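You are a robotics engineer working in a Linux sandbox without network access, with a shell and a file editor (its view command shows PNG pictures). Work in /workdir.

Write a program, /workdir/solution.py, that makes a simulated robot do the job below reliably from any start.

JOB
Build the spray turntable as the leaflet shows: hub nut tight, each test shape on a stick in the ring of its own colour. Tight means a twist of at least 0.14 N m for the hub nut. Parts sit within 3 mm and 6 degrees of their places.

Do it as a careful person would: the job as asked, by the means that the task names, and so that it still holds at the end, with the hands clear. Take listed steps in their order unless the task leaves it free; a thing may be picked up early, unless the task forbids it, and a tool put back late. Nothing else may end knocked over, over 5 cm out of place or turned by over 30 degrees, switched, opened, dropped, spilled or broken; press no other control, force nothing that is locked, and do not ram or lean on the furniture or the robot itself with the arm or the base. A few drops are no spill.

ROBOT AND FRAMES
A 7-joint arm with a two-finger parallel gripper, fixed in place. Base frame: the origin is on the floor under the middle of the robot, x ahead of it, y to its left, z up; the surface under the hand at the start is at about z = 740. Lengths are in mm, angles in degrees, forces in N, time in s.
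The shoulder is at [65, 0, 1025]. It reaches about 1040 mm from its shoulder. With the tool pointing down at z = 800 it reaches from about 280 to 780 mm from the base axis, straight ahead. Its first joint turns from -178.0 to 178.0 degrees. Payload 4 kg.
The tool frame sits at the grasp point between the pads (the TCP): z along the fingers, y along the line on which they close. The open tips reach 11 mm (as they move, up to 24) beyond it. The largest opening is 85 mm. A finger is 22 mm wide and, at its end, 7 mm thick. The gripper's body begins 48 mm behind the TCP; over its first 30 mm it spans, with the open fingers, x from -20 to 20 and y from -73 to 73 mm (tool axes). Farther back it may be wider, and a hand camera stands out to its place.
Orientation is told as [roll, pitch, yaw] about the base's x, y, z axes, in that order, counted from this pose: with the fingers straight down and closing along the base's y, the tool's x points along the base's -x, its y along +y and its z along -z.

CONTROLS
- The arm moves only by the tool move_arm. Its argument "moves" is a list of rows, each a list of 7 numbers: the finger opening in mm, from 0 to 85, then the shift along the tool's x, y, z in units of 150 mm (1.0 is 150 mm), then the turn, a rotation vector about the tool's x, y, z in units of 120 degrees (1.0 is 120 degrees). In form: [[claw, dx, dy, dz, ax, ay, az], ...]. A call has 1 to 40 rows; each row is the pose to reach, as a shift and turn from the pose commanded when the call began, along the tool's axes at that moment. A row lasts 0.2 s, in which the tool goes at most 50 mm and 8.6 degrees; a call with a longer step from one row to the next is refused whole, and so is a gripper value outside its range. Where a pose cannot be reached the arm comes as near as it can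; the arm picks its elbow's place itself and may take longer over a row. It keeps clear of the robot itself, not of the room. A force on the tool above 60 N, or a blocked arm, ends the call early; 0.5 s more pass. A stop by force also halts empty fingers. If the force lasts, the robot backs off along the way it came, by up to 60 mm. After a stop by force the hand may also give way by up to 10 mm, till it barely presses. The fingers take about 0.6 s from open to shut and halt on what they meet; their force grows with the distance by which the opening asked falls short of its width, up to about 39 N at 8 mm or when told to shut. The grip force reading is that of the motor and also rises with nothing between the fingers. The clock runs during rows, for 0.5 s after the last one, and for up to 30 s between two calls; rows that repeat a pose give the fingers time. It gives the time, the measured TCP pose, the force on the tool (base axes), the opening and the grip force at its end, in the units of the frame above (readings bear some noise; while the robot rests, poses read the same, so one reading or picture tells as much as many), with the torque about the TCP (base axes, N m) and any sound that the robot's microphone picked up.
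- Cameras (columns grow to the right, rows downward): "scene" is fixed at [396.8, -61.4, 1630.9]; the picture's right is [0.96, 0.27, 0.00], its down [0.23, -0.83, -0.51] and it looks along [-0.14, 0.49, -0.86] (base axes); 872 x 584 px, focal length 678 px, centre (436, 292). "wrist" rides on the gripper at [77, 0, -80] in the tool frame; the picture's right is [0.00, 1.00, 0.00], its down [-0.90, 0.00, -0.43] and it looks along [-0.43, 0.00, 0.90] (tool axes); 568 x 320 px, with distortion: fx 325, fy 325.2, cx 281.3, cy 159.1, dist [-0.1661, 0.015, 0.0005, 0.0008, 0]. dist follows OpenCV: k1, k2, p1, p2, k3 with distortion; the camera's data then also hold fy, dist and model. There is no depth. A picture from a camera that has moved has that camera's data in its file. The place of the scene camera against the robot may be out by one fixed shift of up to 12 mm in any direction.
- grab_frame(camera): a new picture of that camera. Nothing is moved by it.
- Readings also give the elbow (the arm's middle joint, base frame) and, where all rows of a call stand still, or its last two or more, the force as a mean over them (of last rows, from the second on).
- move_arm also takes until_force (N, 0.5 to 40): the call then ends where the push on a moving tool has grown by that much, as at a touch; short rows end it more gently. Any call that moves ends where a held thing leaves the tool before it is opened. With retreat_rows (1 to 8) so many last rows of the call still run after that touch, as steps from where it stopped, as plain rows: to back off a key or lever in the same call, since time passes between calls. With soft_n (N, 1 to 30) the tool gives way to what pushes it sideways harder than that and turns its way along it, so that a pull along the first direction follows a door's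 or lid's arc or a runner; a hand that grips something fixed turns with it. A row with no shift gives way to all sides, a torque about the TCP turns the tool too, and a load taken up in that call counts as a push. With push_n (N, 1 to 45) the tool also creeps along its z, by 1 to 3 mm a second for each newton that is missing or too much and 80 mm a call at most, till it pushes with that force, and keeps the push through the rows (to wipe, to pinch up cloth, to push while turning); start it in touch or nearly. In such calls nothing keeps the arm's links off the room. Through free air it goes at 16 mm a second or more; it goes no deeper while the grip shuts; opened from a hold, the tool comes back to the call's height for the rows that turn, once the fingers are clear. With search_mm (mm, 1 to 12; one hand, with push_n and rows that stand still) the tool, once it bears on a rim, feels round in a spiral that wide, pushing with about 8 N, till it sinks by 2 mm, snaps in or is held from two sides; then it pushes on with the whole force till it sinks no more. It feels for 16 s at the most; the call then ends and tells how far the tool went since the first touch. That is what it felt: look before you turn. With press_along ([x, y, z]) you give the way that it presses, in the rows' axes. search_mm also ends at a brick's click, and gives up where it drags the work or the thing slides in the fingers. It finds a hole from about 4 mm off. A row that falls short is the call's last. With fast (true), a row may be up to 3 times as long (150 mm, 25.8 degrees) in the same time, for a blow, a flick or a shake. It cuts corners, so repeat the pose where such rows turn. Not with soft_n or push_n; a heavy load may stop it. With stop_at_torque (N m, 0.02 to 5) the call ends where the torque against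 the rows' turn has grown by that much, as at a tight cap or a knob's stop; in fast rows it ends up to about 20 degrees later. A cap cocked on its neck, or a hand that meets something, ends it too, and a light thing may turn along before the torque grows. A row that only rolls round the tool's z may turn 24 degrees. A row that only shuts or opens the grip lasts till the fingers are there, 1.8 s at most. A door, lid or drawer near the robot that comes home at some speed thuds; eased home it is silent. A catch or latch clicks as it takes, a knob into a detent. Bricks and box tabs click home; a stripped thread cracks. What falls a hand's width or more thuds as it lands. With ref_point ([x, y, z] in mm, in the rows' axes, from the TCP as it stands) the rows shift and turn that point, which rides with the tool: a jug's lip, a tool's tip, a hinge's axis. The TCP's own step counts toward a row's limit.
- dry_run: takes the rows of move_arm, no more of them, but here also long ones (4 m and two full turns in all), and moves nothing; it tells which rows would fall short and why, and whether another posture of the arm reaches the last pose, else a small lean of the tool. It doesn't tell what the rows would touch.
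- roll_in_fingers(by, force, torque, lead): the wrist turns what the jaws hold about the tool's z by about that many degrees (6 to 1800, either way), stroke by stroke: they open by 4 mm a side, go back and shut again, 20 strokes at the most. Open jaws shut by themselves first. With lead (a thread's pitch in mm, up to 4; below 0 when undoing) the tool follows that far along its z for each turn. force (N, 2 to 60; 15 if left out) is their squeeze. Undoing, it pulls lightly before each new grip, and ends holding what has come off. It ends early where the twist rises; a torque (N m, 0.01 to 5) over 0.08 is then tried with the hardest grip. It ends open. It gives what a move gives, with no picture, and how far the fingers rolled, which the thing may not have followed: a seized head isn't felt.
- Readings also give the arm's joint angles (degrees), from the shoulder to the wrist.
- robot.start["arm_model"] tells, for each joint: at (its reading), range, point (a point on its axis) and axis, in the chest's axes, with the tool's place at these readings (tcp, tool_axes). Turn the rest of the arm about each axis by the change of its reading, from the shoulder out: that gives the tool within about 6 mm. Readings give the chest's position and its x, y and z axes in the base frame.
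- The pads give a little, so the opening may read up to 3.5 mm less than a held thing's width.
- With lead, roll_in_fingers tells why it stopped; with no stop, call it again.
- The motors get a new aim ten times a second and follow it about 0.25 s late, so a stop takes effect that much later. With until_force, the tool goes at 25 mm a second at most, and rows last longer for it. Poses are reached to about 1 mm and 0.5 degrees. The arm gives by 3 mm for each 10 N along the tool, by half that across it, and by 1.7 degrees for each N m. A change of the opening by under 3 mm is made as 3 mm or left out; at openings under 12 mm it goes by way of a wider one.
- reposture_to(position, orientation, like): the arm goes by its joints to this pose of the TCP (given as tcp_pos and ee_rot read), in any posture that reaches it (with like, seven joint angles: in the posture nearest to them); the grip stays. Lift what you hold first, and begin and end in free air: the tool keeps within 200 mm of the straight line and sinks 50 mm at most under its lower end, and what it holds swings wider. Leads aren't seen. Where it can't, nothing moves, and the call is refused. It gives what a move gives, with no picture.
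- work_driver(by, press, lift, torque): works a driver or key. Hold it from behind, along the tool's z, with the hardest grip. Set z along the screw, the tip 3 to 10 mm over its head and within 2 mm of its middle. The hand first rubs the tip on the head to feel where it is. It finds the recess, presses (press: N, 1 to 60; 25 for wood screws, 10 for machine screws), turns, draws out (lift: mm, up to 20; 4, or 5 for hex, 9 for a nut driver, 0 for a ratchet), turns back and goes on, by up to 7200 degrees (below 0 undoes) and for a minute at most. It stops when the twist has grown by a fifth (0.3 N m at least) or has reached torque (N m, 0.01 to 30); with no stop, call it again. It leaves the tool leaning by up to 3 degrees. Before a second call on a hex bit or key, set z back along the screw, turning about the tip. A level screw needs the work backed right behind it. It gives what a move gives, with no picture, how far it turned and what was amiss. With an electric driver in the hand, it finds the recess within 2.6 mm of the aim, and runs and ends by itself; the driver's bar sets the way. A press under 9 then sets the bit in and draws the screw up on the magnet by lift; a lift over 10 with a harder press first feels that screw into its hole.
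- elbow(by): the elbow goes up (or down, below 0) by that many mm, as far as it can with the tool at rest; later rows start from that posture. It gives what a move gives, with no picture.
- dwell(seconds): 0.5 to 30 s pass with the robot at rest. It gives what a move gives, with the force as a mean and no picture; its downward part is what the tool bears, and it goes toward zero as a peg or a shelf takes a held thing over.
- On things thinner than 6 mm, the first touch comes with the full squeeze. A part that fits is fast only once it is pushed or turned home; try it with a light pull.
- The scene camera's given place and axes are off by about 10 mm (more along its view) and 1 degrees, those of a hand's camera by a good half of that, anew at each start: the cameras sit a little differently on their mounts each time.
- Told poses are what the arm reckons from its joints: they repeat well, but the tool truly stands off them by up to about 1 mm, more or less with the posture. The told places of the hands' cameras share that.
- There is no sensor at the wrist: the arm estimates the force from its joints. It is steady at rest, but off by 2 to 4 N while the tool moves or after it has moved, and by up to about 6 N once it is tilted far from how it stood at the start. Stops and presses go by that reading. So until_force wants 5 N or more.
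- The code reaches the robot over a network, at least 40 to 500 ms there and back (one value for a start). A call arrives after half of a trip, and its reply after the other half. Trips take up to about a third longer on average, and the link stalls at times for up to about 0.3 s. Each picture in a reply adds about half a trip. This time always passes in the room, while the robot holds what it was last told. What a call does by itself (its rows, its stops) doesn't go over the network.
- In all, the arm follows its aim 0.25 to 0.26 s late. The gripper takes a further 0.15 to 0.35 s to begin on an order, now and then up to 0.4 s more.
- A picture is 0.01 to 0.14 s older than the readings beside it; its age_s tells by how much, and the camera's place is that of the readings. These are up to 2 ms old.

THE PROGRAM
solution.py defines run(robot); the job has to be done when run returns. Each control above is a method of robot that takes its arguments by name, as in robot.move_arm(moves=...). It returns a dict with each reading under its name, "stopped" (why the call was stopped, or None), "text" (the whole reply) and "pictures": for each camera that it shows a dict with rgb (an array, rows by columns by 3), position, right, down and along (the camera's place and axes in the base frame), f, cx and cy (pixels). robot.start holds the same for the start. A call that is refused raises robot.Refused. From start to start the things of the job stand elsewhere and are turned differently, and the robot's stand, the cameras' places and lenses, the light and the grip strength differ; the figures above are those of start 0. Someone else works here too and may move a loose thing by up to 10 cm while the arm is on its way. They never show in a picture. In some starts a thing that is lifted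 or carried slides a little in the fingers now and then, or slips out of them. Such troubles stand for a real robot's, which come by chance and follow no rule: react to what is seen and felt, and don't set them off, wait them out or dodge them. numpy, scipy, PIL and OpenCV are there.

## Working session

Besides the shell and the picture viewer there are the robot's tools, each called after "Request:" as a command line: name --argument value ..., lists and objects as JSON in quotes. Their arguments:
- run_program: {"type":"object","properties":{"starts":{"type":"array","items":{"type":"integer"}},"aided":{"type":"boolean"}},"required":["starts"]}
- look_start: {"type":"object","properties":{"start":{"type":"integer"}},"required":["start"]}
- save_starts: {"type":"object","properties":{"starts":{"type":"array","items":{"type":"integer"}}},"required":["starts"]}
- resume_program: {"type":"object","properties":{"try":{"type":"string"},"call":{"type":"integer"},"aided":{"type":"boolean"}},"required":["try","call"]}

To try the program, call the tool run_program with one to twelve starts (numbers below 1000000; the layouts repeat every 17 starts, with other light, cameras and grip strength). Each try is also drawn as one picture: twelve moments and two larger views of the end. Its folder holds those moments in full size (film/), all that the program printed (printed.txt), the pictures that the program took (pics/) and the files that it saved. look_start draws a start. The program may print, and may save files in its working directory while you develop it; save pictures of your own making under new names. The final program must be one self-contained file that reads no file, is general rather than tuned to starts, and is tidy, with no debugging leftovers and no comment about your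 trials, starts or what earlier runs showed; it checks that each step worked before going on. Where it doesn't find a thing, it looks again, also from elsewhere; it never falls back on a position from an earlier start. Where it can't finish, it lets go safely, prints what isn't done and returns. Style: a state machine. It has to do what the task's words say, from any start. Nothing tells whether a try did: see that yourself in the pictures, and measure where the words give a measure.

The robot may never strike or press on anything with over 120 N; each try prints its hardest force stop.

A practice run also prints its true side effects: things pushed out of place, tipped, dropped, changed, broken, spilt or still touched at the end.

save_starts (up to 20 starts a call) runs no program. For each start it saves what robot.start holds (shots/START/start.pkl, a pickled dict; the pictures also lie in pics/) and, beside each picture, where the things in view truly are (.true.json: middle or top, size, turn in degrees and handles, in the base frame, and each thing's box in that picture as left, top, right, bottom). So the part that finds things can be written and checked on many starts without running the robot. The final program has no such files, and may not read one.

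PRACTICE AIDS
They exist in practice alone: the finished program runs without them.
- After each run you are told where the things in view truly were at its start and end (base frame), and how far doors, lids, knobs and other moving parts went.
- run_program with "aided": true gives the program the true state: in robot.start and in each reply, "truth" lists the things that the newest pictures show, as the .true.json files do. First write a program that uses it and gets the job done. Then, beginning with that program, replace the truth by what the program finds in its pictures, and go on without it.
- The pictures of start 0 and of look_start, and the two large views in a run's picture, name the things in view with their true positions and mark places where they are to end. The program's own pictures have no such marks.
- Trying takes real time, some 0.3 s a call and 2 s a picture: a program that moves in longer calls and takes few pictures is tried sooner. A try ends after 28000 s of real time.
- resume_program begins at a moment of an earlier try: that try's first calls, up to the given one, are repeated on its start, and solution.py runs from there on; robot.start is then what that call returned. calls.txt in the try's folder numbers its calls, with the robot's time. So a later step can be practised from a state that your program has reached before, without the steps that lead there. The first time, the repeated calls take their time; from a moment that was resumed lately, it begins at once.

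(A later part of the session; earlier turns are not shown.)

View /workdir/v/a.png

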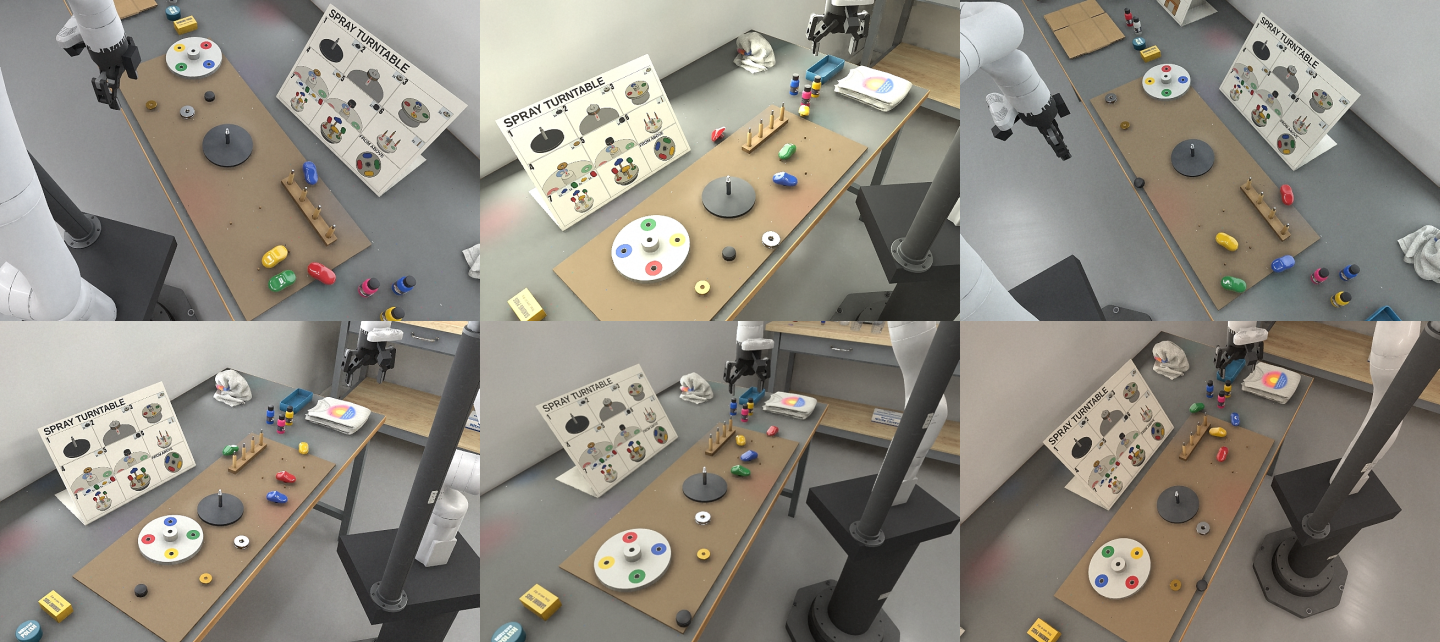

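```bash
cd /workdir; wc -l src/*; cat src/a_base.py
```

```text
  270 src/a_base.py
  156 src/b_view.py
  151 src/c_parts.py
  127 src/d_fit.py
  193 src/e_world.py
  172 src/f_find.py
  216 src/g_cell.py
  462 src/h_job.py
 1747 total
"""Builds the spray turntable.

The scene camera finds the board, the wrist camera is calibrated on the foot, and every part is then
measured by fitting its outline to close views. Lengths are in mm, angles in degrees, poses 4 x 4.
"""
from dataclasses import dataclass, field
from functools import lru_cache, partial
from itertools import chain, islice, product

import cv2
import numpy as np
from scipy.interpolate import PchipInterpolator
from scipy.ndimage import binary_opening, gaussian_filter1d, map_coordinates
from scipy.optimize import least_squares
from scipy.spatial.transform import Rotation

X, Y, Z = np.eye(3)
DOWN = np.diag([-1.0, 1.0, -1.0, 1.0])
TABLE = 740.0


class Trouble(Exception):
    """A step did not work."""


def require(condition, complaint):
    if not condition:
        raise Trouble(complaint)


# ---------------------------------------------------------------- geometry

def shift(p):
    T = np.eye(4)
    T[:3, 3] = p
    return T


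def turn(vector):
    T = np.eye(4)
    T[:3, :3] = cv2.Rodrigues(np.radians(np.asarray(vector, float)))[0]
    return T


def turn_of(T):
    return Rotation.from_matrix(T[:3, :3]).as_rotvec(degrees=True)


def inv(T):
    return np.linalg.inv(T)


def put(T, points):
    return points @ T[:3, :3].T + T[:3, 3]


def spot(T):
    return T[:3, 3]


def moved_to(T, p):
    return shift(p - spot(T)) @ T


def turn_about(point, vector):
    return shift(point) @ turn(vector) @ shift(-point)


def flat(v):
    return v * (1, 1, 0)


def norm(v):
    return np.linalg.norm(v, axis=-1)


def unit(v):
    return v / np.maximum(norm(v), 1e-9)[..., None]


def wrap(angle):
    return (angle + 180) % 360 - 180


def bearing_of(v):
    return np.degrees(np.arctan2(v[1], v[0]))


def angle_between(a, b):
    return np.degrees(np.arccos(np.clip(unit(a) @ unit(b), -1, 1)))


def swing(a, b):
    """The least turn that takes direction a to direction b."""
    return turn(unit(np.cross(a, b)) * angle_between(a, b))


def tilt_of(T):
    return angle_between(T[:3, 2], Z)


def pairwise(items):
    return zip(items, items[1:])


def circle(radius, z=0.0, count=72):
    a = np.arange(count) * 2 * np.pi / count
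    return np.c_[radius * np.cos(a), radius * np.sin(a), np.full(count, z)]


def box(low, high, pitch=np.inf):
    """Points on the faces of a box."""
    axes = [np.linspace(a, b, max(1, int(np.ceil((b - a) / pitch))) + 1) for a, b in zip(low, high)]
    points = np.stack(np.meshgrid(*axes), -1).reshape(-1, 3)
    return points[(np.isclose(points, low) | np.isclose(points, high)).any(1)]


# ---------------------------------------------------------------- the arm

SHOULDER = np.array([60.0, 0.0, 1024.8])
UPPER_ARM, FOREARM, WRIST_TO_TCP = 420.75, 314.3, 309.5


def wrist_of(tool):
    return spot(tool) - WRIST_TO_TCP * tool[:3, 2]


def reachable(tool):
    """Whether the arm takes this pose with its elbow up and ahead, clear of its own mast and with every joint off its ends."""
    w = wrist_of(tool) - SHOULDER
    bend = (w @ w - UPPER_ARM ** 2 - FOREARM ** 2) / (2 * UPPER_ARM * FOREARM)
    if not (-0.7 < bend < 0.98 and -90 < bearing_of(w) < 110):
        return False
    bend = np.arccos(bend)
    pitch = angle_between(w, Z) - bearing_of((UPPER_ARM + FOREARM * np.cos(bend), FOREARM * np.sin(bend)))
    M = (turn(bearing_of(w) * Z) @ turn((pitch + np.degrees(bend)) * Y)).T @ tool
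    twist, fold, roll = bearing_of(M[:2, 2]), angle_between(M[:3, 2], Z), bearing_of([M[2, 0], -M[2, 1]])
    return pitch > 6 and abs(twist) < 100 and 14 < fold < 112 and abs(roll) < 160


def lean_and_yaw(tool):
    """The tool's attitude as a lean from straight down and a yaw within half a turn of the wrist's middle."""
    lean = swing(-Z, tool[:3, 2])
    middle = bearing_of(wrist_of(tool) - SHOULDER) - 180
    return turn_of(lean), middle + wrap(bearing_of((lean.T @ tool @ DOWN)[:2, 0]) - middle)


def between(start, end, step=35.0, straight=True):
    """Poses from start to end; the TCP goes straight, or else the wrist does, which keeps it within reach."""
    (lean0, yaw0), (lean1, yaw1) = lean_and_yaw(start), lean_and_yaw(end)
    lever = 0.0 if straight else WRIST_TO_TCP
    p0, p1 = (spot(T) - lever * T[:3, 2] for T in (start, end))
    length = norm(p1 - p0) + lever * np.radians(norm(lean1 - lean0))
    count = int(np.ceil(max(1, length / step, (norm(lean1 - lean0) + abs(yaw1 - yaw0)) / 7)))
    poses = []
    for k in np.arange(1, count + 1) / count:
        T = turn(lean0 + k * (lean1 - lean0)) @ turn((yaw0 + k * (yaw1 - yaw0)) * Z) @ DOWN
        poses.append(shift(p0 + k * (p1 - p0) + lever * T[:3, 2]) @ T)
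    return poses


def tip_reach(opening):
    """How far the fingertips stand out beyond the TCP."""
    return np.sqrt(57.15 ** 2 - (opening / 2 - 5.3) ** 2) - 32.4


def finger_boxes(opening):
    tip, inner = tip_reach(opening), opening / 2
    parts = [(11, inner, inner + 7.5, tip - 8, tip), (11, inner, inner + 14, tip - 38, tip - 8),
             (20, inner, inner + 31, tip - 62, tip - 38), (20, 12, max(inner + 31, 65), -95, tip - 62)]
    return [((-x, min(s * a, s * b), low), (x, max(s * a, s * b), high)) for x, a, b, low, high in parts for s in (-1, 1)]


HAND_BODY = np.vstack([box((62, -17, -118), (100, 17, -75), 8), box((35, -50, -175), (80, 50, -135), 12),
                       box((-58, -18, -125), (-38, 18, -75), 8), box((-24, -40, -90), (24, 40, -48), 8)]
                      + [circle(42 if z > -140 else 50, z, 28) for z in range(-90, -370, -20)])


@lru_cache(maxsize=64)
def hand_points(*openings):
    fingers = [box(low, high, 4 if high[2] > -10 else 8) for opening in openings for low, high in finger_boxes(opening)]
    return np.vstack([HAND_BODY] + fingers)


class Arm:
    """Moves the tool along lists of poses. Rows count from the commanded pose, which a Kalman filter keeps track of."""

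    def __init__(self, robot):
        self.robot = robot
        self.opening = 85.0
        self.take(robot.start)
        self.restart()

    def take(self, reply):
        self.reply = reply
        self.width = reply["width"]
        self.tool = shift(reply["tcp_pos"])
        self.tool[:3, :3] = Rotation.from_euler("xyz", reply["ee_rot"], degrees=True).as_matrix()
        self.tool = self.tool @ DOWN

    def restart(self):
        self.aim = self.tool.copy()
        self.doubt = np.diag([1.0] * 3 + [0.3] * 3) ** 2

    def correct(self, travel):
        spread = np.eye(6)
        spread[:3, 3:] = np.radians(np.cross(np.eye(3), travel)).T
        self.doubt = spread @ self.doubt @ spread.T + np.diag([0.05] * 3 + [0.01] * 3) ** 2
        gain = self.doubt @ np.linalg.inv(self.doubt + np.diag([0.5] * 3 + [0.2] * 3) ** 2)
        change = gain @ np.r_[spot(self.tool) - spot(self.aim), turn_of(self.tool @ self.aim.T)]
        self.doubt -= gain @ self.doubt
        self.aim = moved_to(turn(change[3:]) @ self.aim, spot(self.aim) + change[:3])

    def follow(self, poses, free=True, **options):
        """Returns whether the last pose was reached. With free, nothing is expected to push the tool off its aim."""
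        poses = list(poses) + [poses[-1]]
        while poses:
            steps = [inv(self.aim) @ T for T in poses[:40]]
            steps = steps[:next((k for k, T in enumerate(steps) if norm(turn_of(T)) > 150), 40)]
            rows = [[float(v) for v in (self.opening, *spot(T) / 150, *turn_of(T) / 120)] for T in steps]
            self.take(self.robot.move_arm(moves=rows, **options))
            end, poses = poses[len(steps) - 1], poses[len(steps):]
            travel = spot(end) - spot(self.aim)
            if self.reply["stopped"] and "until_force" in options and norm(turn_of(steps[-1])) < 3:
                along = unit(travel)
                self.aim = shift(along * (along @ (spot(self.tool) - spot(self.aim)))) @ self.aim
                self.doubt[:3, :3] += np.outer(along, along)
                return False
            if self.reply["stopped"] or "out of reach" in self.reply["text"]:
                dev_log('  STOP', self.reply['stopped'], [l for l in self.reply['text'].split('\n') if 'reach' in l or 'joint angles' in l], 'to', spot(end), lean_and_yaw(end))  #DEV
                self.restart()
                return False
            self.aim = end
            if free and norm(travel) > 8:
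                self.correct(travel)
        return True

    def line(self, end, step=35.0, **options):
        return self.follow(between(self.aim, end, step), **options)

    def feel(self, end, step=5.0, force=9.0):
        """A straight move that ends at a touch, which counts only when felt twice at one place. Returns the way left."""
        left = np.inf
        while not self.line(end, step, free=False, until_force=force):
            before, left = left, norm(spot(end) - spot(self.aim))
            if before - left < 0.8:
                return left
            step = min(step, 1.5)
        return 0.0

    def drag(self, end):
        """Brings something heavy to a place, by aiming beyond it as far as the arm gives, and then eases off."""
        for _ in range(4):
            if not self.line(shift(flat(spot(end) - spot(self.tool))) @ self.aim, 5, free=False, until_force=35):
                break
            dev_log('  drag', spot(self.tool) - spot(end), self.reply['wrist_force'])  #DEV
        self.line(moved_to(self.aim, flat(spot(self.tool)) + end[2, 3] * Z), 5, free=False)
        dev_log('  eased', spot(self.tool) - spot(end), self.reply['wrist_force'])  #DEV

    def lift_elbow(self):
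        """Brings the elbow back up once it has wandered sideways."""
        if abs(self.reply["joint angles"][2]) > 35:
            before = self.reply  #DEV
            self.take(self.robot.elbow(by=250))
            dev_log('  elbow', before['joint angles'], '>', self.reply['joint angles'], self.reply['t'] - before['t'], np.subtract(self.reply['tcp_pos'], before['tcp_pos']), self.reply['stopped'])  #DEV

    def grip(self, opening):
        self.opening = float(np.clip(opening, 0, 85))
        self.follow([self.aim] * 4, free=False)
        return self.width
```

```bash
cd /workdir; cat src/h_job.py
```

```text
# ---------------------------------------------------------------- the job

TWIST, PITCH = 0.26, 1.25


class Job(Workplace):
    """The state machine. Each state is a method that returns the next state; Trouble leads to recover."""
    MOST_TRIES = 16
    SURVEY = [(u, 100) for u in (-390, -130, 130, 390)] + [(u, -70) for u in (390, 130, -130, -390)]

    def __init__(self, robot):
        super().__init__(robot)
        self.part = self.plan = self.views = None
        self.seating = self.nut_tight = False
        self.surveys = self.troubles = 0

    def run(self):
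        state = self.orient
        state = dev_resume(self, state)  #DEV
        while state:
            dev_state(self, state)  #DEV
            try:
                state = state()
            except (Trouble, self.robot.Refused) as trouble:
                print(f"{self.part.name if self.part else 'Start'}: {trouble}")
                dev_log('TROUBLE', trouble)  #DEV
                self.troubles += 1
                state = None if state == self.finish else self.recover if self.troubles < 30 else self.finish
        missing = [part.name for part in self.parts if not part.done]
        print("Not done: " + ", ".join(missing) if missing else "The turntable is built.")

    # ---- finding things

    def orient(self):
        """Finds the board with the scene camera, moving the arm aside if it is in the way."""
        view = self.snap(self.scene)
        remove_cast(view)
        foot = find_foot(view)
        if foot is None:
            aside = turn((40 if bearing_of(spot(self.arm.aim)) < 60 else -70) * Z) @ raised(self.arm.aim, 1100)
            self.arm.follow(between(self.arm.aim, raised(self.arm.aim, 1100)) + between(raised(self.arm.aim, 1100), aside))
            raise Trouble("the foot is not in sight")
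        self.board = board_frame([view], foot)
        return self.survey

    def survey(self):
        """Views the foot from all sides and the table from above; these views also calibrate the wrist camera."""
        views = self.look_down(*((0, 0), (-60, 30), (60, -30))[self.troubles % 3], 400)
        require(views, "the camera cannot get over the foot")
        learn_colours(views[0], self.board)
        foot = find_foot(views[0])
        require(foot is not None, "the wrist camera does not see the foot")
        self.board = moved_to(self.board, foot) @ shift(-10 * Y)
        out = bearing_of(foot - SHOULDER)
        for azimuth, lean, distance in ((0, 25, 300), (80, 25, 230), (80, -10, 280), (-80, -10, 280), (-80, 25, 230)):
            poses = [view_pose(foot + 8 * Z, heading(out + azimuth, lean - less), distance, out + azimuth - 180) for less in (0, 10, 20)]
            if self.go(poses, 10) is not None:
                views.append(self.snap())
        above = [view for place in self.SURVEY for view in self.look_down(*place)]
        self.foot.pose = calibrate(views + views_on(above, foot, 6), shift(foot))
        for view in views + above:
            view.refresh()
        self.board = fit(BOARD, above, board_frame(above, spot(self.foot.pose)), (10, 10, 0, 0, 0, 4), (15, 8, 4, 3))
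        require(min(agreement(FOOT, views, self.foot.pose), agreement(BOARD, above, self.board)) > 0.55, "the views do not agree")
        self.leaflet = find_leaflet(above, self.board)
        self.take_stock(above + views[:1])
        return self.choose

    def take_stock(self, views):
        """Looks for every part that is not yet in its place, and for what else stands about."""
        loose = [part for part in dict.fromkeys([self.platter] + self.parts) if not part.done]
        holes = [self.board @ hole for hole in RACK_HOLES]
        for part in loose:
            part.pose = None
        for part in reversed(loose):
            if part.kind is STICK:
                self.find_in_rack(part, views, holes)
        for part in loose:
            if part.pose is None:
                self.find(part, views)
        for view in views:
            view.hide([])
        self.clutter = find_clutter(views, self.board, self.fixed_solids() + [s for part in self.parts for s in part.solids()])
        dev_stock(self, views)  #DEV

    def find_in_rack(self, stick, views, holes):
        """Takes the last of the holes that shows a stick, so that a stray one is left for the next step."""
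        self.mask(views, stick, TABLE)
        while holes and stick.pose is None:
            near = views_on(views, spot(holes[-1]) + 40 * Z)
            hole = holes.pop()
            pose = best_fit(STICK, near, [hole] + [hole @ turn(lean) for lean in circle(11, count=8)], (2, 2, 0.5, 3, 3, 0))
            stick.pose = pose if agreement(STICK, near, pose) > 0.55 else None

    def find(self, part, views):
        """Looks for a part on the board and the table and, once it has been moved, on the turntable too."""
        self.mask(views, part, TABLE)
        found = candidates(part.kind, views, self.board, BOARD_TOP)
        if part.moved:
            level = self.platter.pose[2, 3] + 14 if self.platter.done else BOARD_TOP + 12
            self.mask(views, part, level + 5)
            found += candidates(part.kind, views, self.board, level)
            part.pose = self.seat(part)
            found.append(candidate(part.kind, views, self.guesses(part)))
        part.pose = best_of(found, lambda T: 0.12 * sum(norm(put(T, part.kind.middle) - p) < 15 for p in part.mirages))

    def find_carrier(self, views):
        """Finds the turntable again, in case someone has moved it."""
        carrier, before = self.carrier(), self.carrier().pose
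        if carrier is self.platter:
            pose = best_of(candidates(PLATTER, views, self.board, before[2, 3]))
        else:
            places = [moved_to(before, place) for place in map(find_foot, views) if place is not None]
            fits = [fit(FOOT, views_on(views, spot(T)), T, (20, 20, 0, 0, 0, 0), (18, 12, 8, 4, 2)) for T in [before] + places]
            pose = best_of([(agreement(FOOT, views_on(views, spot(T)), T), T) for T in fits])
        if pose is not None:
            carrier.pose = pose
            self.carry_along(before)

    def search(self):
        """Looks over the table again, each time from other places."""
        spread, forward = ((1, 0), (0.8, -55), (1.35, 45))[self.surveys % 3]
        self.surveys += 1
        self.arm.grip(85)
        views = [view for u, v in self.SURVEY for view in self.look_down(spread * u, v + forward)]
        if self.platter.done:
            views += [view for azimuth in (-90, -150, 150, 90) for view in self.look_under(azimuth)]
        require(views, "the camera cannot get over the table")
        self.board = fit(BOARD, views, self.board, (30, 30, 0, 0, 0, 4), (30, 15, 8, 4, 3))
        self.find_carrier(views)
        for colour in RINGS:
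            for part in (self.shapes[colour], self.sticks[colour]):
                if part.done and (part.kind is not STICK or not self.shapes[colour].done):
                    self.mask(views, part)
                    part.done = agreement(part.kind, views_on(views, part.middle()), part.pose) > 0.4
                    dev_log('  still', part.name, agreement(part.kind, views_on(views, part.middle()), part.pose))  #DEV
        self.take_stock(views)
        return self.choose

    def choose(self):
        """Takes up the first step of the leaflet that is not done, after any part that lies where the platter is to go."""
        self.part = self.due()
        if self.part is None:
            return self.review
        if self.part is self.platter:
            loose = (part for part in self.parts[2:] if part.pose is not None and part.tries < 3)
            self.part = next((part for part in loose if self.distance_from_spindle(part) < 102), self.platter)
        if self.part.tries >= self.MOST_TRIES:
            return self.finish
        self.part.tries += 1
        return self.search if self.part.pose is None else self.examine

    def examine(self):
        """Measures the part from close by, and for a shape the stick that is to carry it."""
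        part = self.part
        if part is self.due() and not part.kind.round and not self.on_carrier(part):
            stick = self.sticks[part.colour]
            stick.done = self.measure(stick, self.look_round(stick.middle() + 15 * Z), self.guesses(stick), (3, 3, 0.3, 4, 4, 0))
            if not stick.done:
                return self.search
        self.views = self.look_round(part.middle(), 260 if part is self.platter else 190, part)
        if not self.measure(part, self.views, self.guesses(part), (8, 8, 8, 10, 10, 10)):
            part.mirages.append(part.middle())
            return self.search
        self.settle_pose(part)
        part.done = self.on_carrier(part) and self.is_seated(part)
        return self.choose if part.done else self.plan_step

    # ---- moving a part

    def staging_poses(self, part):
        """Sets of poses on a free spot of the board, the most useful first: upright and facing the robot as it will when
        seated; just upright; rolled part of the way; lying as now but with its top toward the robot; or just lying as now."""
        def placed(attitudes, drop=0):
            return [rested(part.kind, T, place, BOARD_TOP + drop) for T in attitudes]

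        place, seat = self.free_spot(part), self.seat(part)
        facing = turn((bearing_of(seat[:2, 0]) + bearing_of(place - SHOULDER) - bearing_of(spot(seat) - SHOULDER)) * Z)
        yield placed(yaw @ facing for yaw in YAWS[-4:] + YAWS[:5])
        yield placed(YAWS)
        for roll, drop in part.kind.halfway:
            if roll < tilt_of(part.pose) - 25:
                yield placed((yaw @ turn(side * roll * X) for yaw in YAWS for side in (1, -1)), drop)
        inward = turn((bearing_of(SHOULDER - place) + (0, 50, -50)[part.tries % 3] - bearing_of(part.pose[:2, 2])) * Z)
        yield placed(yaw @ inward @ part.pose for yaw in YAWS[-2:] + YAWS[:3])
        yield placed(yaw @ part.pose for yaw in YAWS)

    def plan_step(self):
        """Plans to seat the part or, if no grasp allows that, to put it on the board in a better pose first."""
        part, kind = self.part, self.part.kind
        reliefs = [self.relief(margin, part, kind is PLATTER) for margin in (8, 3)]
        there = self.relief(3, part)
        seats = [self.seat(part) @ shift(2.5 * Z * (kind is WASHER)) @ yaw for yaw in (YAWS if kind.round else YAWS[:1])]
        for goals in chain([seats] if part is self.due() else [], self.staging_poses(part)):
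            self.seating = goals is seats
            choices = list(grasps(kind, part.pose, self.seating, part.failed))
            for here in reliefs:
                self.plan = plan_move(kind, part.pose, choices, goals, self.escape(part), self.rise(), here, there)
                if self.plan:
                    dev_plan(self)  #DEV
                    return self.pick
        require(not self.on_carrier(part), "no grasp reaches it")
        return self.uncover if kind.round and flat(self.escape(part)).any() else self.nudge

    def uncover(self):
        """Slides the turntable by its hub toward a part under the rim and back again, which leaves the part in the open."""
        arm, pose, relief = self.arm, self.platter.pose, self.relief(1, self.platter, True)
        plan = plan_move(PLATTER, pose, grasps(PLATTER, pose, True, []), [pose], 0 * Z, 12, relief, relief)
        if plan is None:
            return self.nudge
        home, way = pose @ inv(plan.held), unit(flat(self.escape(self.part)))
        self.hover(home, plan.grip.width + PLAY)
        self.close_on(home, plan.grip)
        arm.drag(shift(62 * way) @ home)
        arm.drag(home)
        self.open_and_leave()
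        return self.search

    def nudge(self):
        """Pushes a part that no grasp reaches to a better place."""
        part, arm = self.part, self.arm
        push = plan_push(put(part.pose, part.kind.bulk), self.relief(6, part), self.relief(3, part), self.relief(2))
        require(push, "no grasp or push reaches it")
        start, end = push
        self.hover(start, 0)
        require(arm.feel(start, force=12) < 2, "the fingers met something")
        arm.feel(end, force=12)
        way = spot(arm.aim) - spot(start)
        dev_log('  push', spot(start), way, lean_and_yaw(start))  #DEV
        arm.line(shift(-5 * unit(way)) @ arm.aim)
        arm.line(backed(arm.aim))
        arm.grip(85)
        part.pose, part.moved = shift(way - 5 * unit(way)) @ part.pose, True
        return self.choose

    def rise(self):
        return 12 + self.part.kind.entry * self.seating

    def hover(self, tool, opening):
        self.arm.grip(opening)
        require(self.go([backed(tool)]) is not None, "there is no way to it")

    def close_on(self, tool, grip):
        require(self.arm.feel(tool, force=12) < 2, "the fingers met something")
        width = self.arm.grip(grip.width - 12)
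        dev_log('  width', width)  #DEV
        require(-4.5 < width - grip.width < 2, "the fingers did not get hold of it")

    def pick(self):
        """Hovers, sees that the part is still there, grips it and lifts it."""
        part, grip, arm = self.part, self.plan.grip, self.arm
        self.hover(part.pose @ inv(self.plan.held), grip.width + PLAY)
        if not self.measure(part, self.views + [self.snap()], freedom=(2, 2, 2, 3, 3, 3)):
            return self.search
        self.settle_pose(part)
        part.moved = True
        self.close_on(part.pose @ inv(self.plan.held), grip)
        self.load, self.held = part, self.centred(inv(arm.tool) @ part.pose)
        if self.seating and self.on_carrier(part) and not part.kind.round:
            return self.straighten
        if self.seating and part is self.nut and self.is_at(part, shift(4 * Z) @ self.seat(part), 6, 6):
            return self.tighten
        free = shift(self.escape(part)) @ arm.aim
        lifted = shift((13 + part.kind.entry if self.on_carrier(part) else 25) * Z) @ free
        require(arm.follow(between(arm.aim, free, 8) + between(free, lifted, 12)), "it could not be lifted")
        return self.carry

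    def centred(self, held):
        """The pose in the hand once the pads have squared and centred the part."""
        across = self.plan.held[1, :3]
        hold = put(held, self.plan.grip.hold)
        return shift(hold * (1, 0, 1)) @ swing(held[:3, :3] @ across, Y) @ shift(-hold) @ held

    def carry(self):
        """Takes the part to just above its goal, and sees that it is still held and that its carrier has not been moved."""
        arm, carrier = self.arm, self.carrier()
        require(self.go([shift(self.rise() * Z) @ self.plan.goal @ inv(self.held)]) is not None, "there is no way to its place")
        require(abs(arm.width - self.plan.grip.width) < 4, "it has left the fingers")
        view, self.part.pose, source = self.snap(), arm.tool @ self.held, self.part.pose
        dev_hand(self, view)  #DEV
        self.mask([view], carrier)
        self.part.pose = source
        in_sight = len(Match(view, carrier.pose, carrier.kind, 3.0).weights) > 30
        dev_log('  carrier %.2f' % agreement(carrier.kind, [view], carrier.pose), len(Match(view, carrier.pose, carrier.kind, 3.0).weights))  #DEV
        require(not (self.seating and in_sight) or agreement(carrier.kind, [view], carrier.pose) > 0.35, "the turntable has moved")
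        return self.insert if self.seating else self.set_down

    def set_down(self):
        self.arm.feel(self.plan.goal @ inv(self.held), 3)
        self.let_go()
        return self.choose

    def insert(self):
        """Lowers the part over or into its carrier; where it meets a rim, it feels round for the hole."""
        part, arm, goal = self.part, self.arm, self.plan.goal
        if not part.kind.round:
            goal = moved_to(goal, put(self.sticks[part.colour].pose, SHAPE_ON_STICK * Z))
        end = goal @ shift((7 if part is self.nut else 1 if part.colour else 0) * Z) @ inv(self.held)
        axis = goal[:3, 2]
        arm.line(shift(axis * (axis @ (spot(arm.aim) - spot(end)))) @ end)
        for offset in np.vstack([0 * Z, circle(1.2, count=6), circle(2.4, count=10)]):
            if offset.any():
                arm.follow([shift(4 * axis) @ arm.aim, shift(offset + (left + 4) * axis) @ end], free=False)
            left = arm.feel(shift(offset) @ end, 3)
            dev_log('  insert', offset, 'left %.1f' % left, arm.reply['wrist_force'], spot(arm.tool) - spot(shift(offset) @ end))  #DEV
            if left < (2.5 if part is self.nut else 7):
                return self.after_insert()
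        raise Trouble("it does not go in")

    def after_insert(self):
        part = self.part
        if part.kind.round:
            return {NUT: self.tighten, STICK: self.turn_platter}.get(part.kind, self.release)
        tail_downhill = self.overhang(part.colour) @ self.plan.goal[:3, 0] < -3.5
        return self.straighten if tail_downhill else self.balance

    def tighten(self):
        """Screws the nut down a turn at a time, following it with the hand, until the twist has been reached twice."""
        arm, nut = self.arm, self.nut
        place, lowest = spot(arm.aim), spot(self.seat(nut) @ inv(self.held))[2]
        self.load, stops = None, 0
        for _ in range(12):
            arm.take(self.robot.roll_in_fingers(by=360, force=20, torque=TWIST, lead=PITCH))
            dev_log('  roll', arm.reply['stopped'], arm.reply.get('fingers rolled'), spot(arm.tool) - place, arm.width, arm.reply.get('sound'))  #DEV
            stops = stops + 1 if "torque" in (arm.reply["stopped"] or "") else 0
            turns = arm.reply.get("fingers rolled", 0) / 360
            arm.restart()
            arm.grip(self.plan.grip.width + 8)
            if stops == 2:
                break
            place = flat(place) + max(lowest, place[2] - PITCH * turns) * Z
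            arm.line(moved_to(swing(arm.aim[:3, 2], -Z) @ arm.aim, place), free=False)
        self.nut_tight = stops == 2
        nut.pose = self.seat(nut)
        arm.line(backed(arm.aim))
        return self.inspect

    def wanted_yaw(self):
        """The platter's turn as in the leaflet, or the nearest one at which the hand can serve every ring."""
        for extra in sorted(range(-45, 46, 3), key=abs):
            yaw = bearing_of(self.board[:2, 0]) + extra
            rings = [put(shift(spot(self.foot.pose)) @ turn(yaw * Z), ring + 137 * Z) for ring in RINGS.values()]
            if all(reachable(shift(p) @ turn((bearing_of(p - SHOULDER) - 180) * Z) @ DOWN) for p in rings):
                return yaw
        return bearing_of(self.platter.pose[:2, 0])

    def turn_platter(self):
        """With the first stick as a crank, turns the platter to where it is wanted."""
        arm, axis = self.arm, shift(spot(self.foot.pose))
        angle = wrap(self.wanted_yaw() - bearing_of(self.platter.pose[:2, 0]))
        if abs(angle) > 3 and not any(stick.done for stick in self.sticks.values()):
            stick = spot(arm.aim @ self.held)
            turns = [axis @ turn(a * Z) @ inv(axis) for a in np.linspace(0, angle, int(abs(angle) / 6) + 2)]
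            poses = [shift(put(T, stick) - stick + 1.5 * Z) @ arm.aim for T in turns]
            if all(reachable(T) for T in poses):
                require(arm.follow(poses + [shift(-1.5 * Z) @ poses[-1]], free=False), "the platter does not turn")
                self.platter.pose = turns[-1] @ self.platter.pose
        return self.settle

    def settle(self):
        """A stick sits loosely, so it is set against the side of its hole that the shape will overhang."""
        arm, aside = self.arm, 0.35 * self.overhang(self.part.colour)
        arm.follow([shift(k * aside) @ arm.aim for k in (0.5, 1, 1)] + [shift(aside - 1.4 * Z) @ arm.aim], free=False)
        return self.release

    def straighten(self):
        """Rocks a shape past upright, which drives the foot of its stick against the overhung side of the hole."""
        part, arm = self.part, self.arm
        way, end = unit(self.overhang(part.colour)), shift(Z) @ self.plan.goal @ inv(self.held)
        back = turn_about(spot(self.seat(self.sticks[part.colour])), 8.5 * np.cross(way, Z))
        arm.follow([T for leg in pairwise([arm.aim, end, back @ end, shift(way) @ end]) for T in between(*leg, 1.5)], free=False)
        return self.balance

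    def balance(self):
        """A shape is heavier at its tail, so it is set down forward on its pin and nose first."""
        arm = self.arm
        nose, side = self.plan.goal[:3, :2].T
        dipped = shift(1.1 * nose) @ turn_about(put(arm.aim @ self.held, 11.6 * Z), 2.5 * side) @ arm.aim
        arm.follow([shift(-depth * Z) @ dipped for depth in (0, 0.6, 1.6, 2.6, 2.6)], free=False)
        return self.release

    def let_go(self):
        self.load.pose, self.load = self.arm.tool @ self.held, None
        self.open_and_leave()

    def open_and_leave(self):
        """Opens in two steps, so as not to jolt what was held, and draws the hand back."""
        arm, width = self.arm, self.arm.width
        arm.grip(width + 4.5)
        arm.grip(width + PLAY + 2)
        arm.line(backed(arm.aim, 10), 5)
        arm.line(backed(arm.aim, STANDOFF - 10))

    def release(self):
        self.let_go()
        return self.inspect

    # ---- checking

    def is_seated(self, part):
        """Whether a part sits well; the more tries it has cost, the more of the allowed 3 mm and 6 degrees it may use."""
        if part.kind in (BEARING, WASHER):
            return self.is_at(part, self.seat(part), 2.8, 10)
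        patience = min(part.tries, 6) / 6
        return self.is_at(part, self.seat(part), 2.0 + 0.8 * patience, 4.0 + 1.5 * patience) and (part is not self.nut or self.nut_tight)

    def check(self, parts):
        """Measures the carrier and these parts on it, and notes which of them are done. Tells whether all were seen."""
        self.arm.grip(85)
        top = put(self.foot.pose, (90 if not parts[0].kind.round else 20 if parts[0] is self.bearing else 60) * Z)
        views = self.look_round(top, 220 if parts[0] is self.bearing else 250)
        all_seen = parts[0] is self.platter or self.measure_carrier(views)
        for part in parts:
            seen = self.measure(part, views, self.guesses(part))
            part.done = seen and self.is_seated(part)
            all_seen &= seen
            dev_log('  seat', part.name, part.done, part.middle() - put(self.seat(part), part.kind.middle), turn_of(inv(self.seat(part)) @ part.pose))  #DEV
        return all_seen

    def inspect(self):
        """Checks the part just seated; after a shape, the other shapes too."""
        return self.choose if self.check([self.part] + [shape for shape in self.shapes.values() if shape.done]) else self.search

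    def review(self):
        """Sees that the shapes still stand after a while."""
        self.robot.dwell(seconds=20)
        self.check(list(self.shapes.values()))
        return self.finish if all(part.done for part in self.parts) else self.choose

    def recover(self):
        """Frees the hand, putting what it holds back where it came from, and takes stock anew."""
        arm, load, self.load = self.arm, self.load, None
        arm.restart()
        if self.clutter is None:
            return self.orient
        if self.plan and self.part and self.part.pose is not None:
            self.part.failed.append(self.part.pose @ inv(self.plan.held))
        if load and abs(arm.width - self.plan.grip.width) < 4:
            self.load, end = load, load.pose @ inv(self.held)
            over_goal = norm(flat(spot(arm.aim @ self.held) - spot(self.plan.goal))) < 15
            arm.line(shift(max(15, over_goal * ((self.plan.goal @ inv(self.held))[2, 3] + self.rise() - arm.aim[2, 3])) * Z) @ arm.aim)
            if self.go([shift(25 * Z) @ end]) is not None:
                arm.feel(end, 3)
            self.let_go()
        else:
            arm.grip(arm.width + PLAY)
            arm.line(backed(arm.aim, 25))
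        self.plan = None
        return self.search

    def finish(self):
        """Leaves the hand open and well above the work."""
        if self.board is not None:
            self.go([raised(self.arm.aim, z) for z in (1020, 980, 940)])
        self.arm.grip(85)
        return None


def run(robot):
    Job(robot).run()
```

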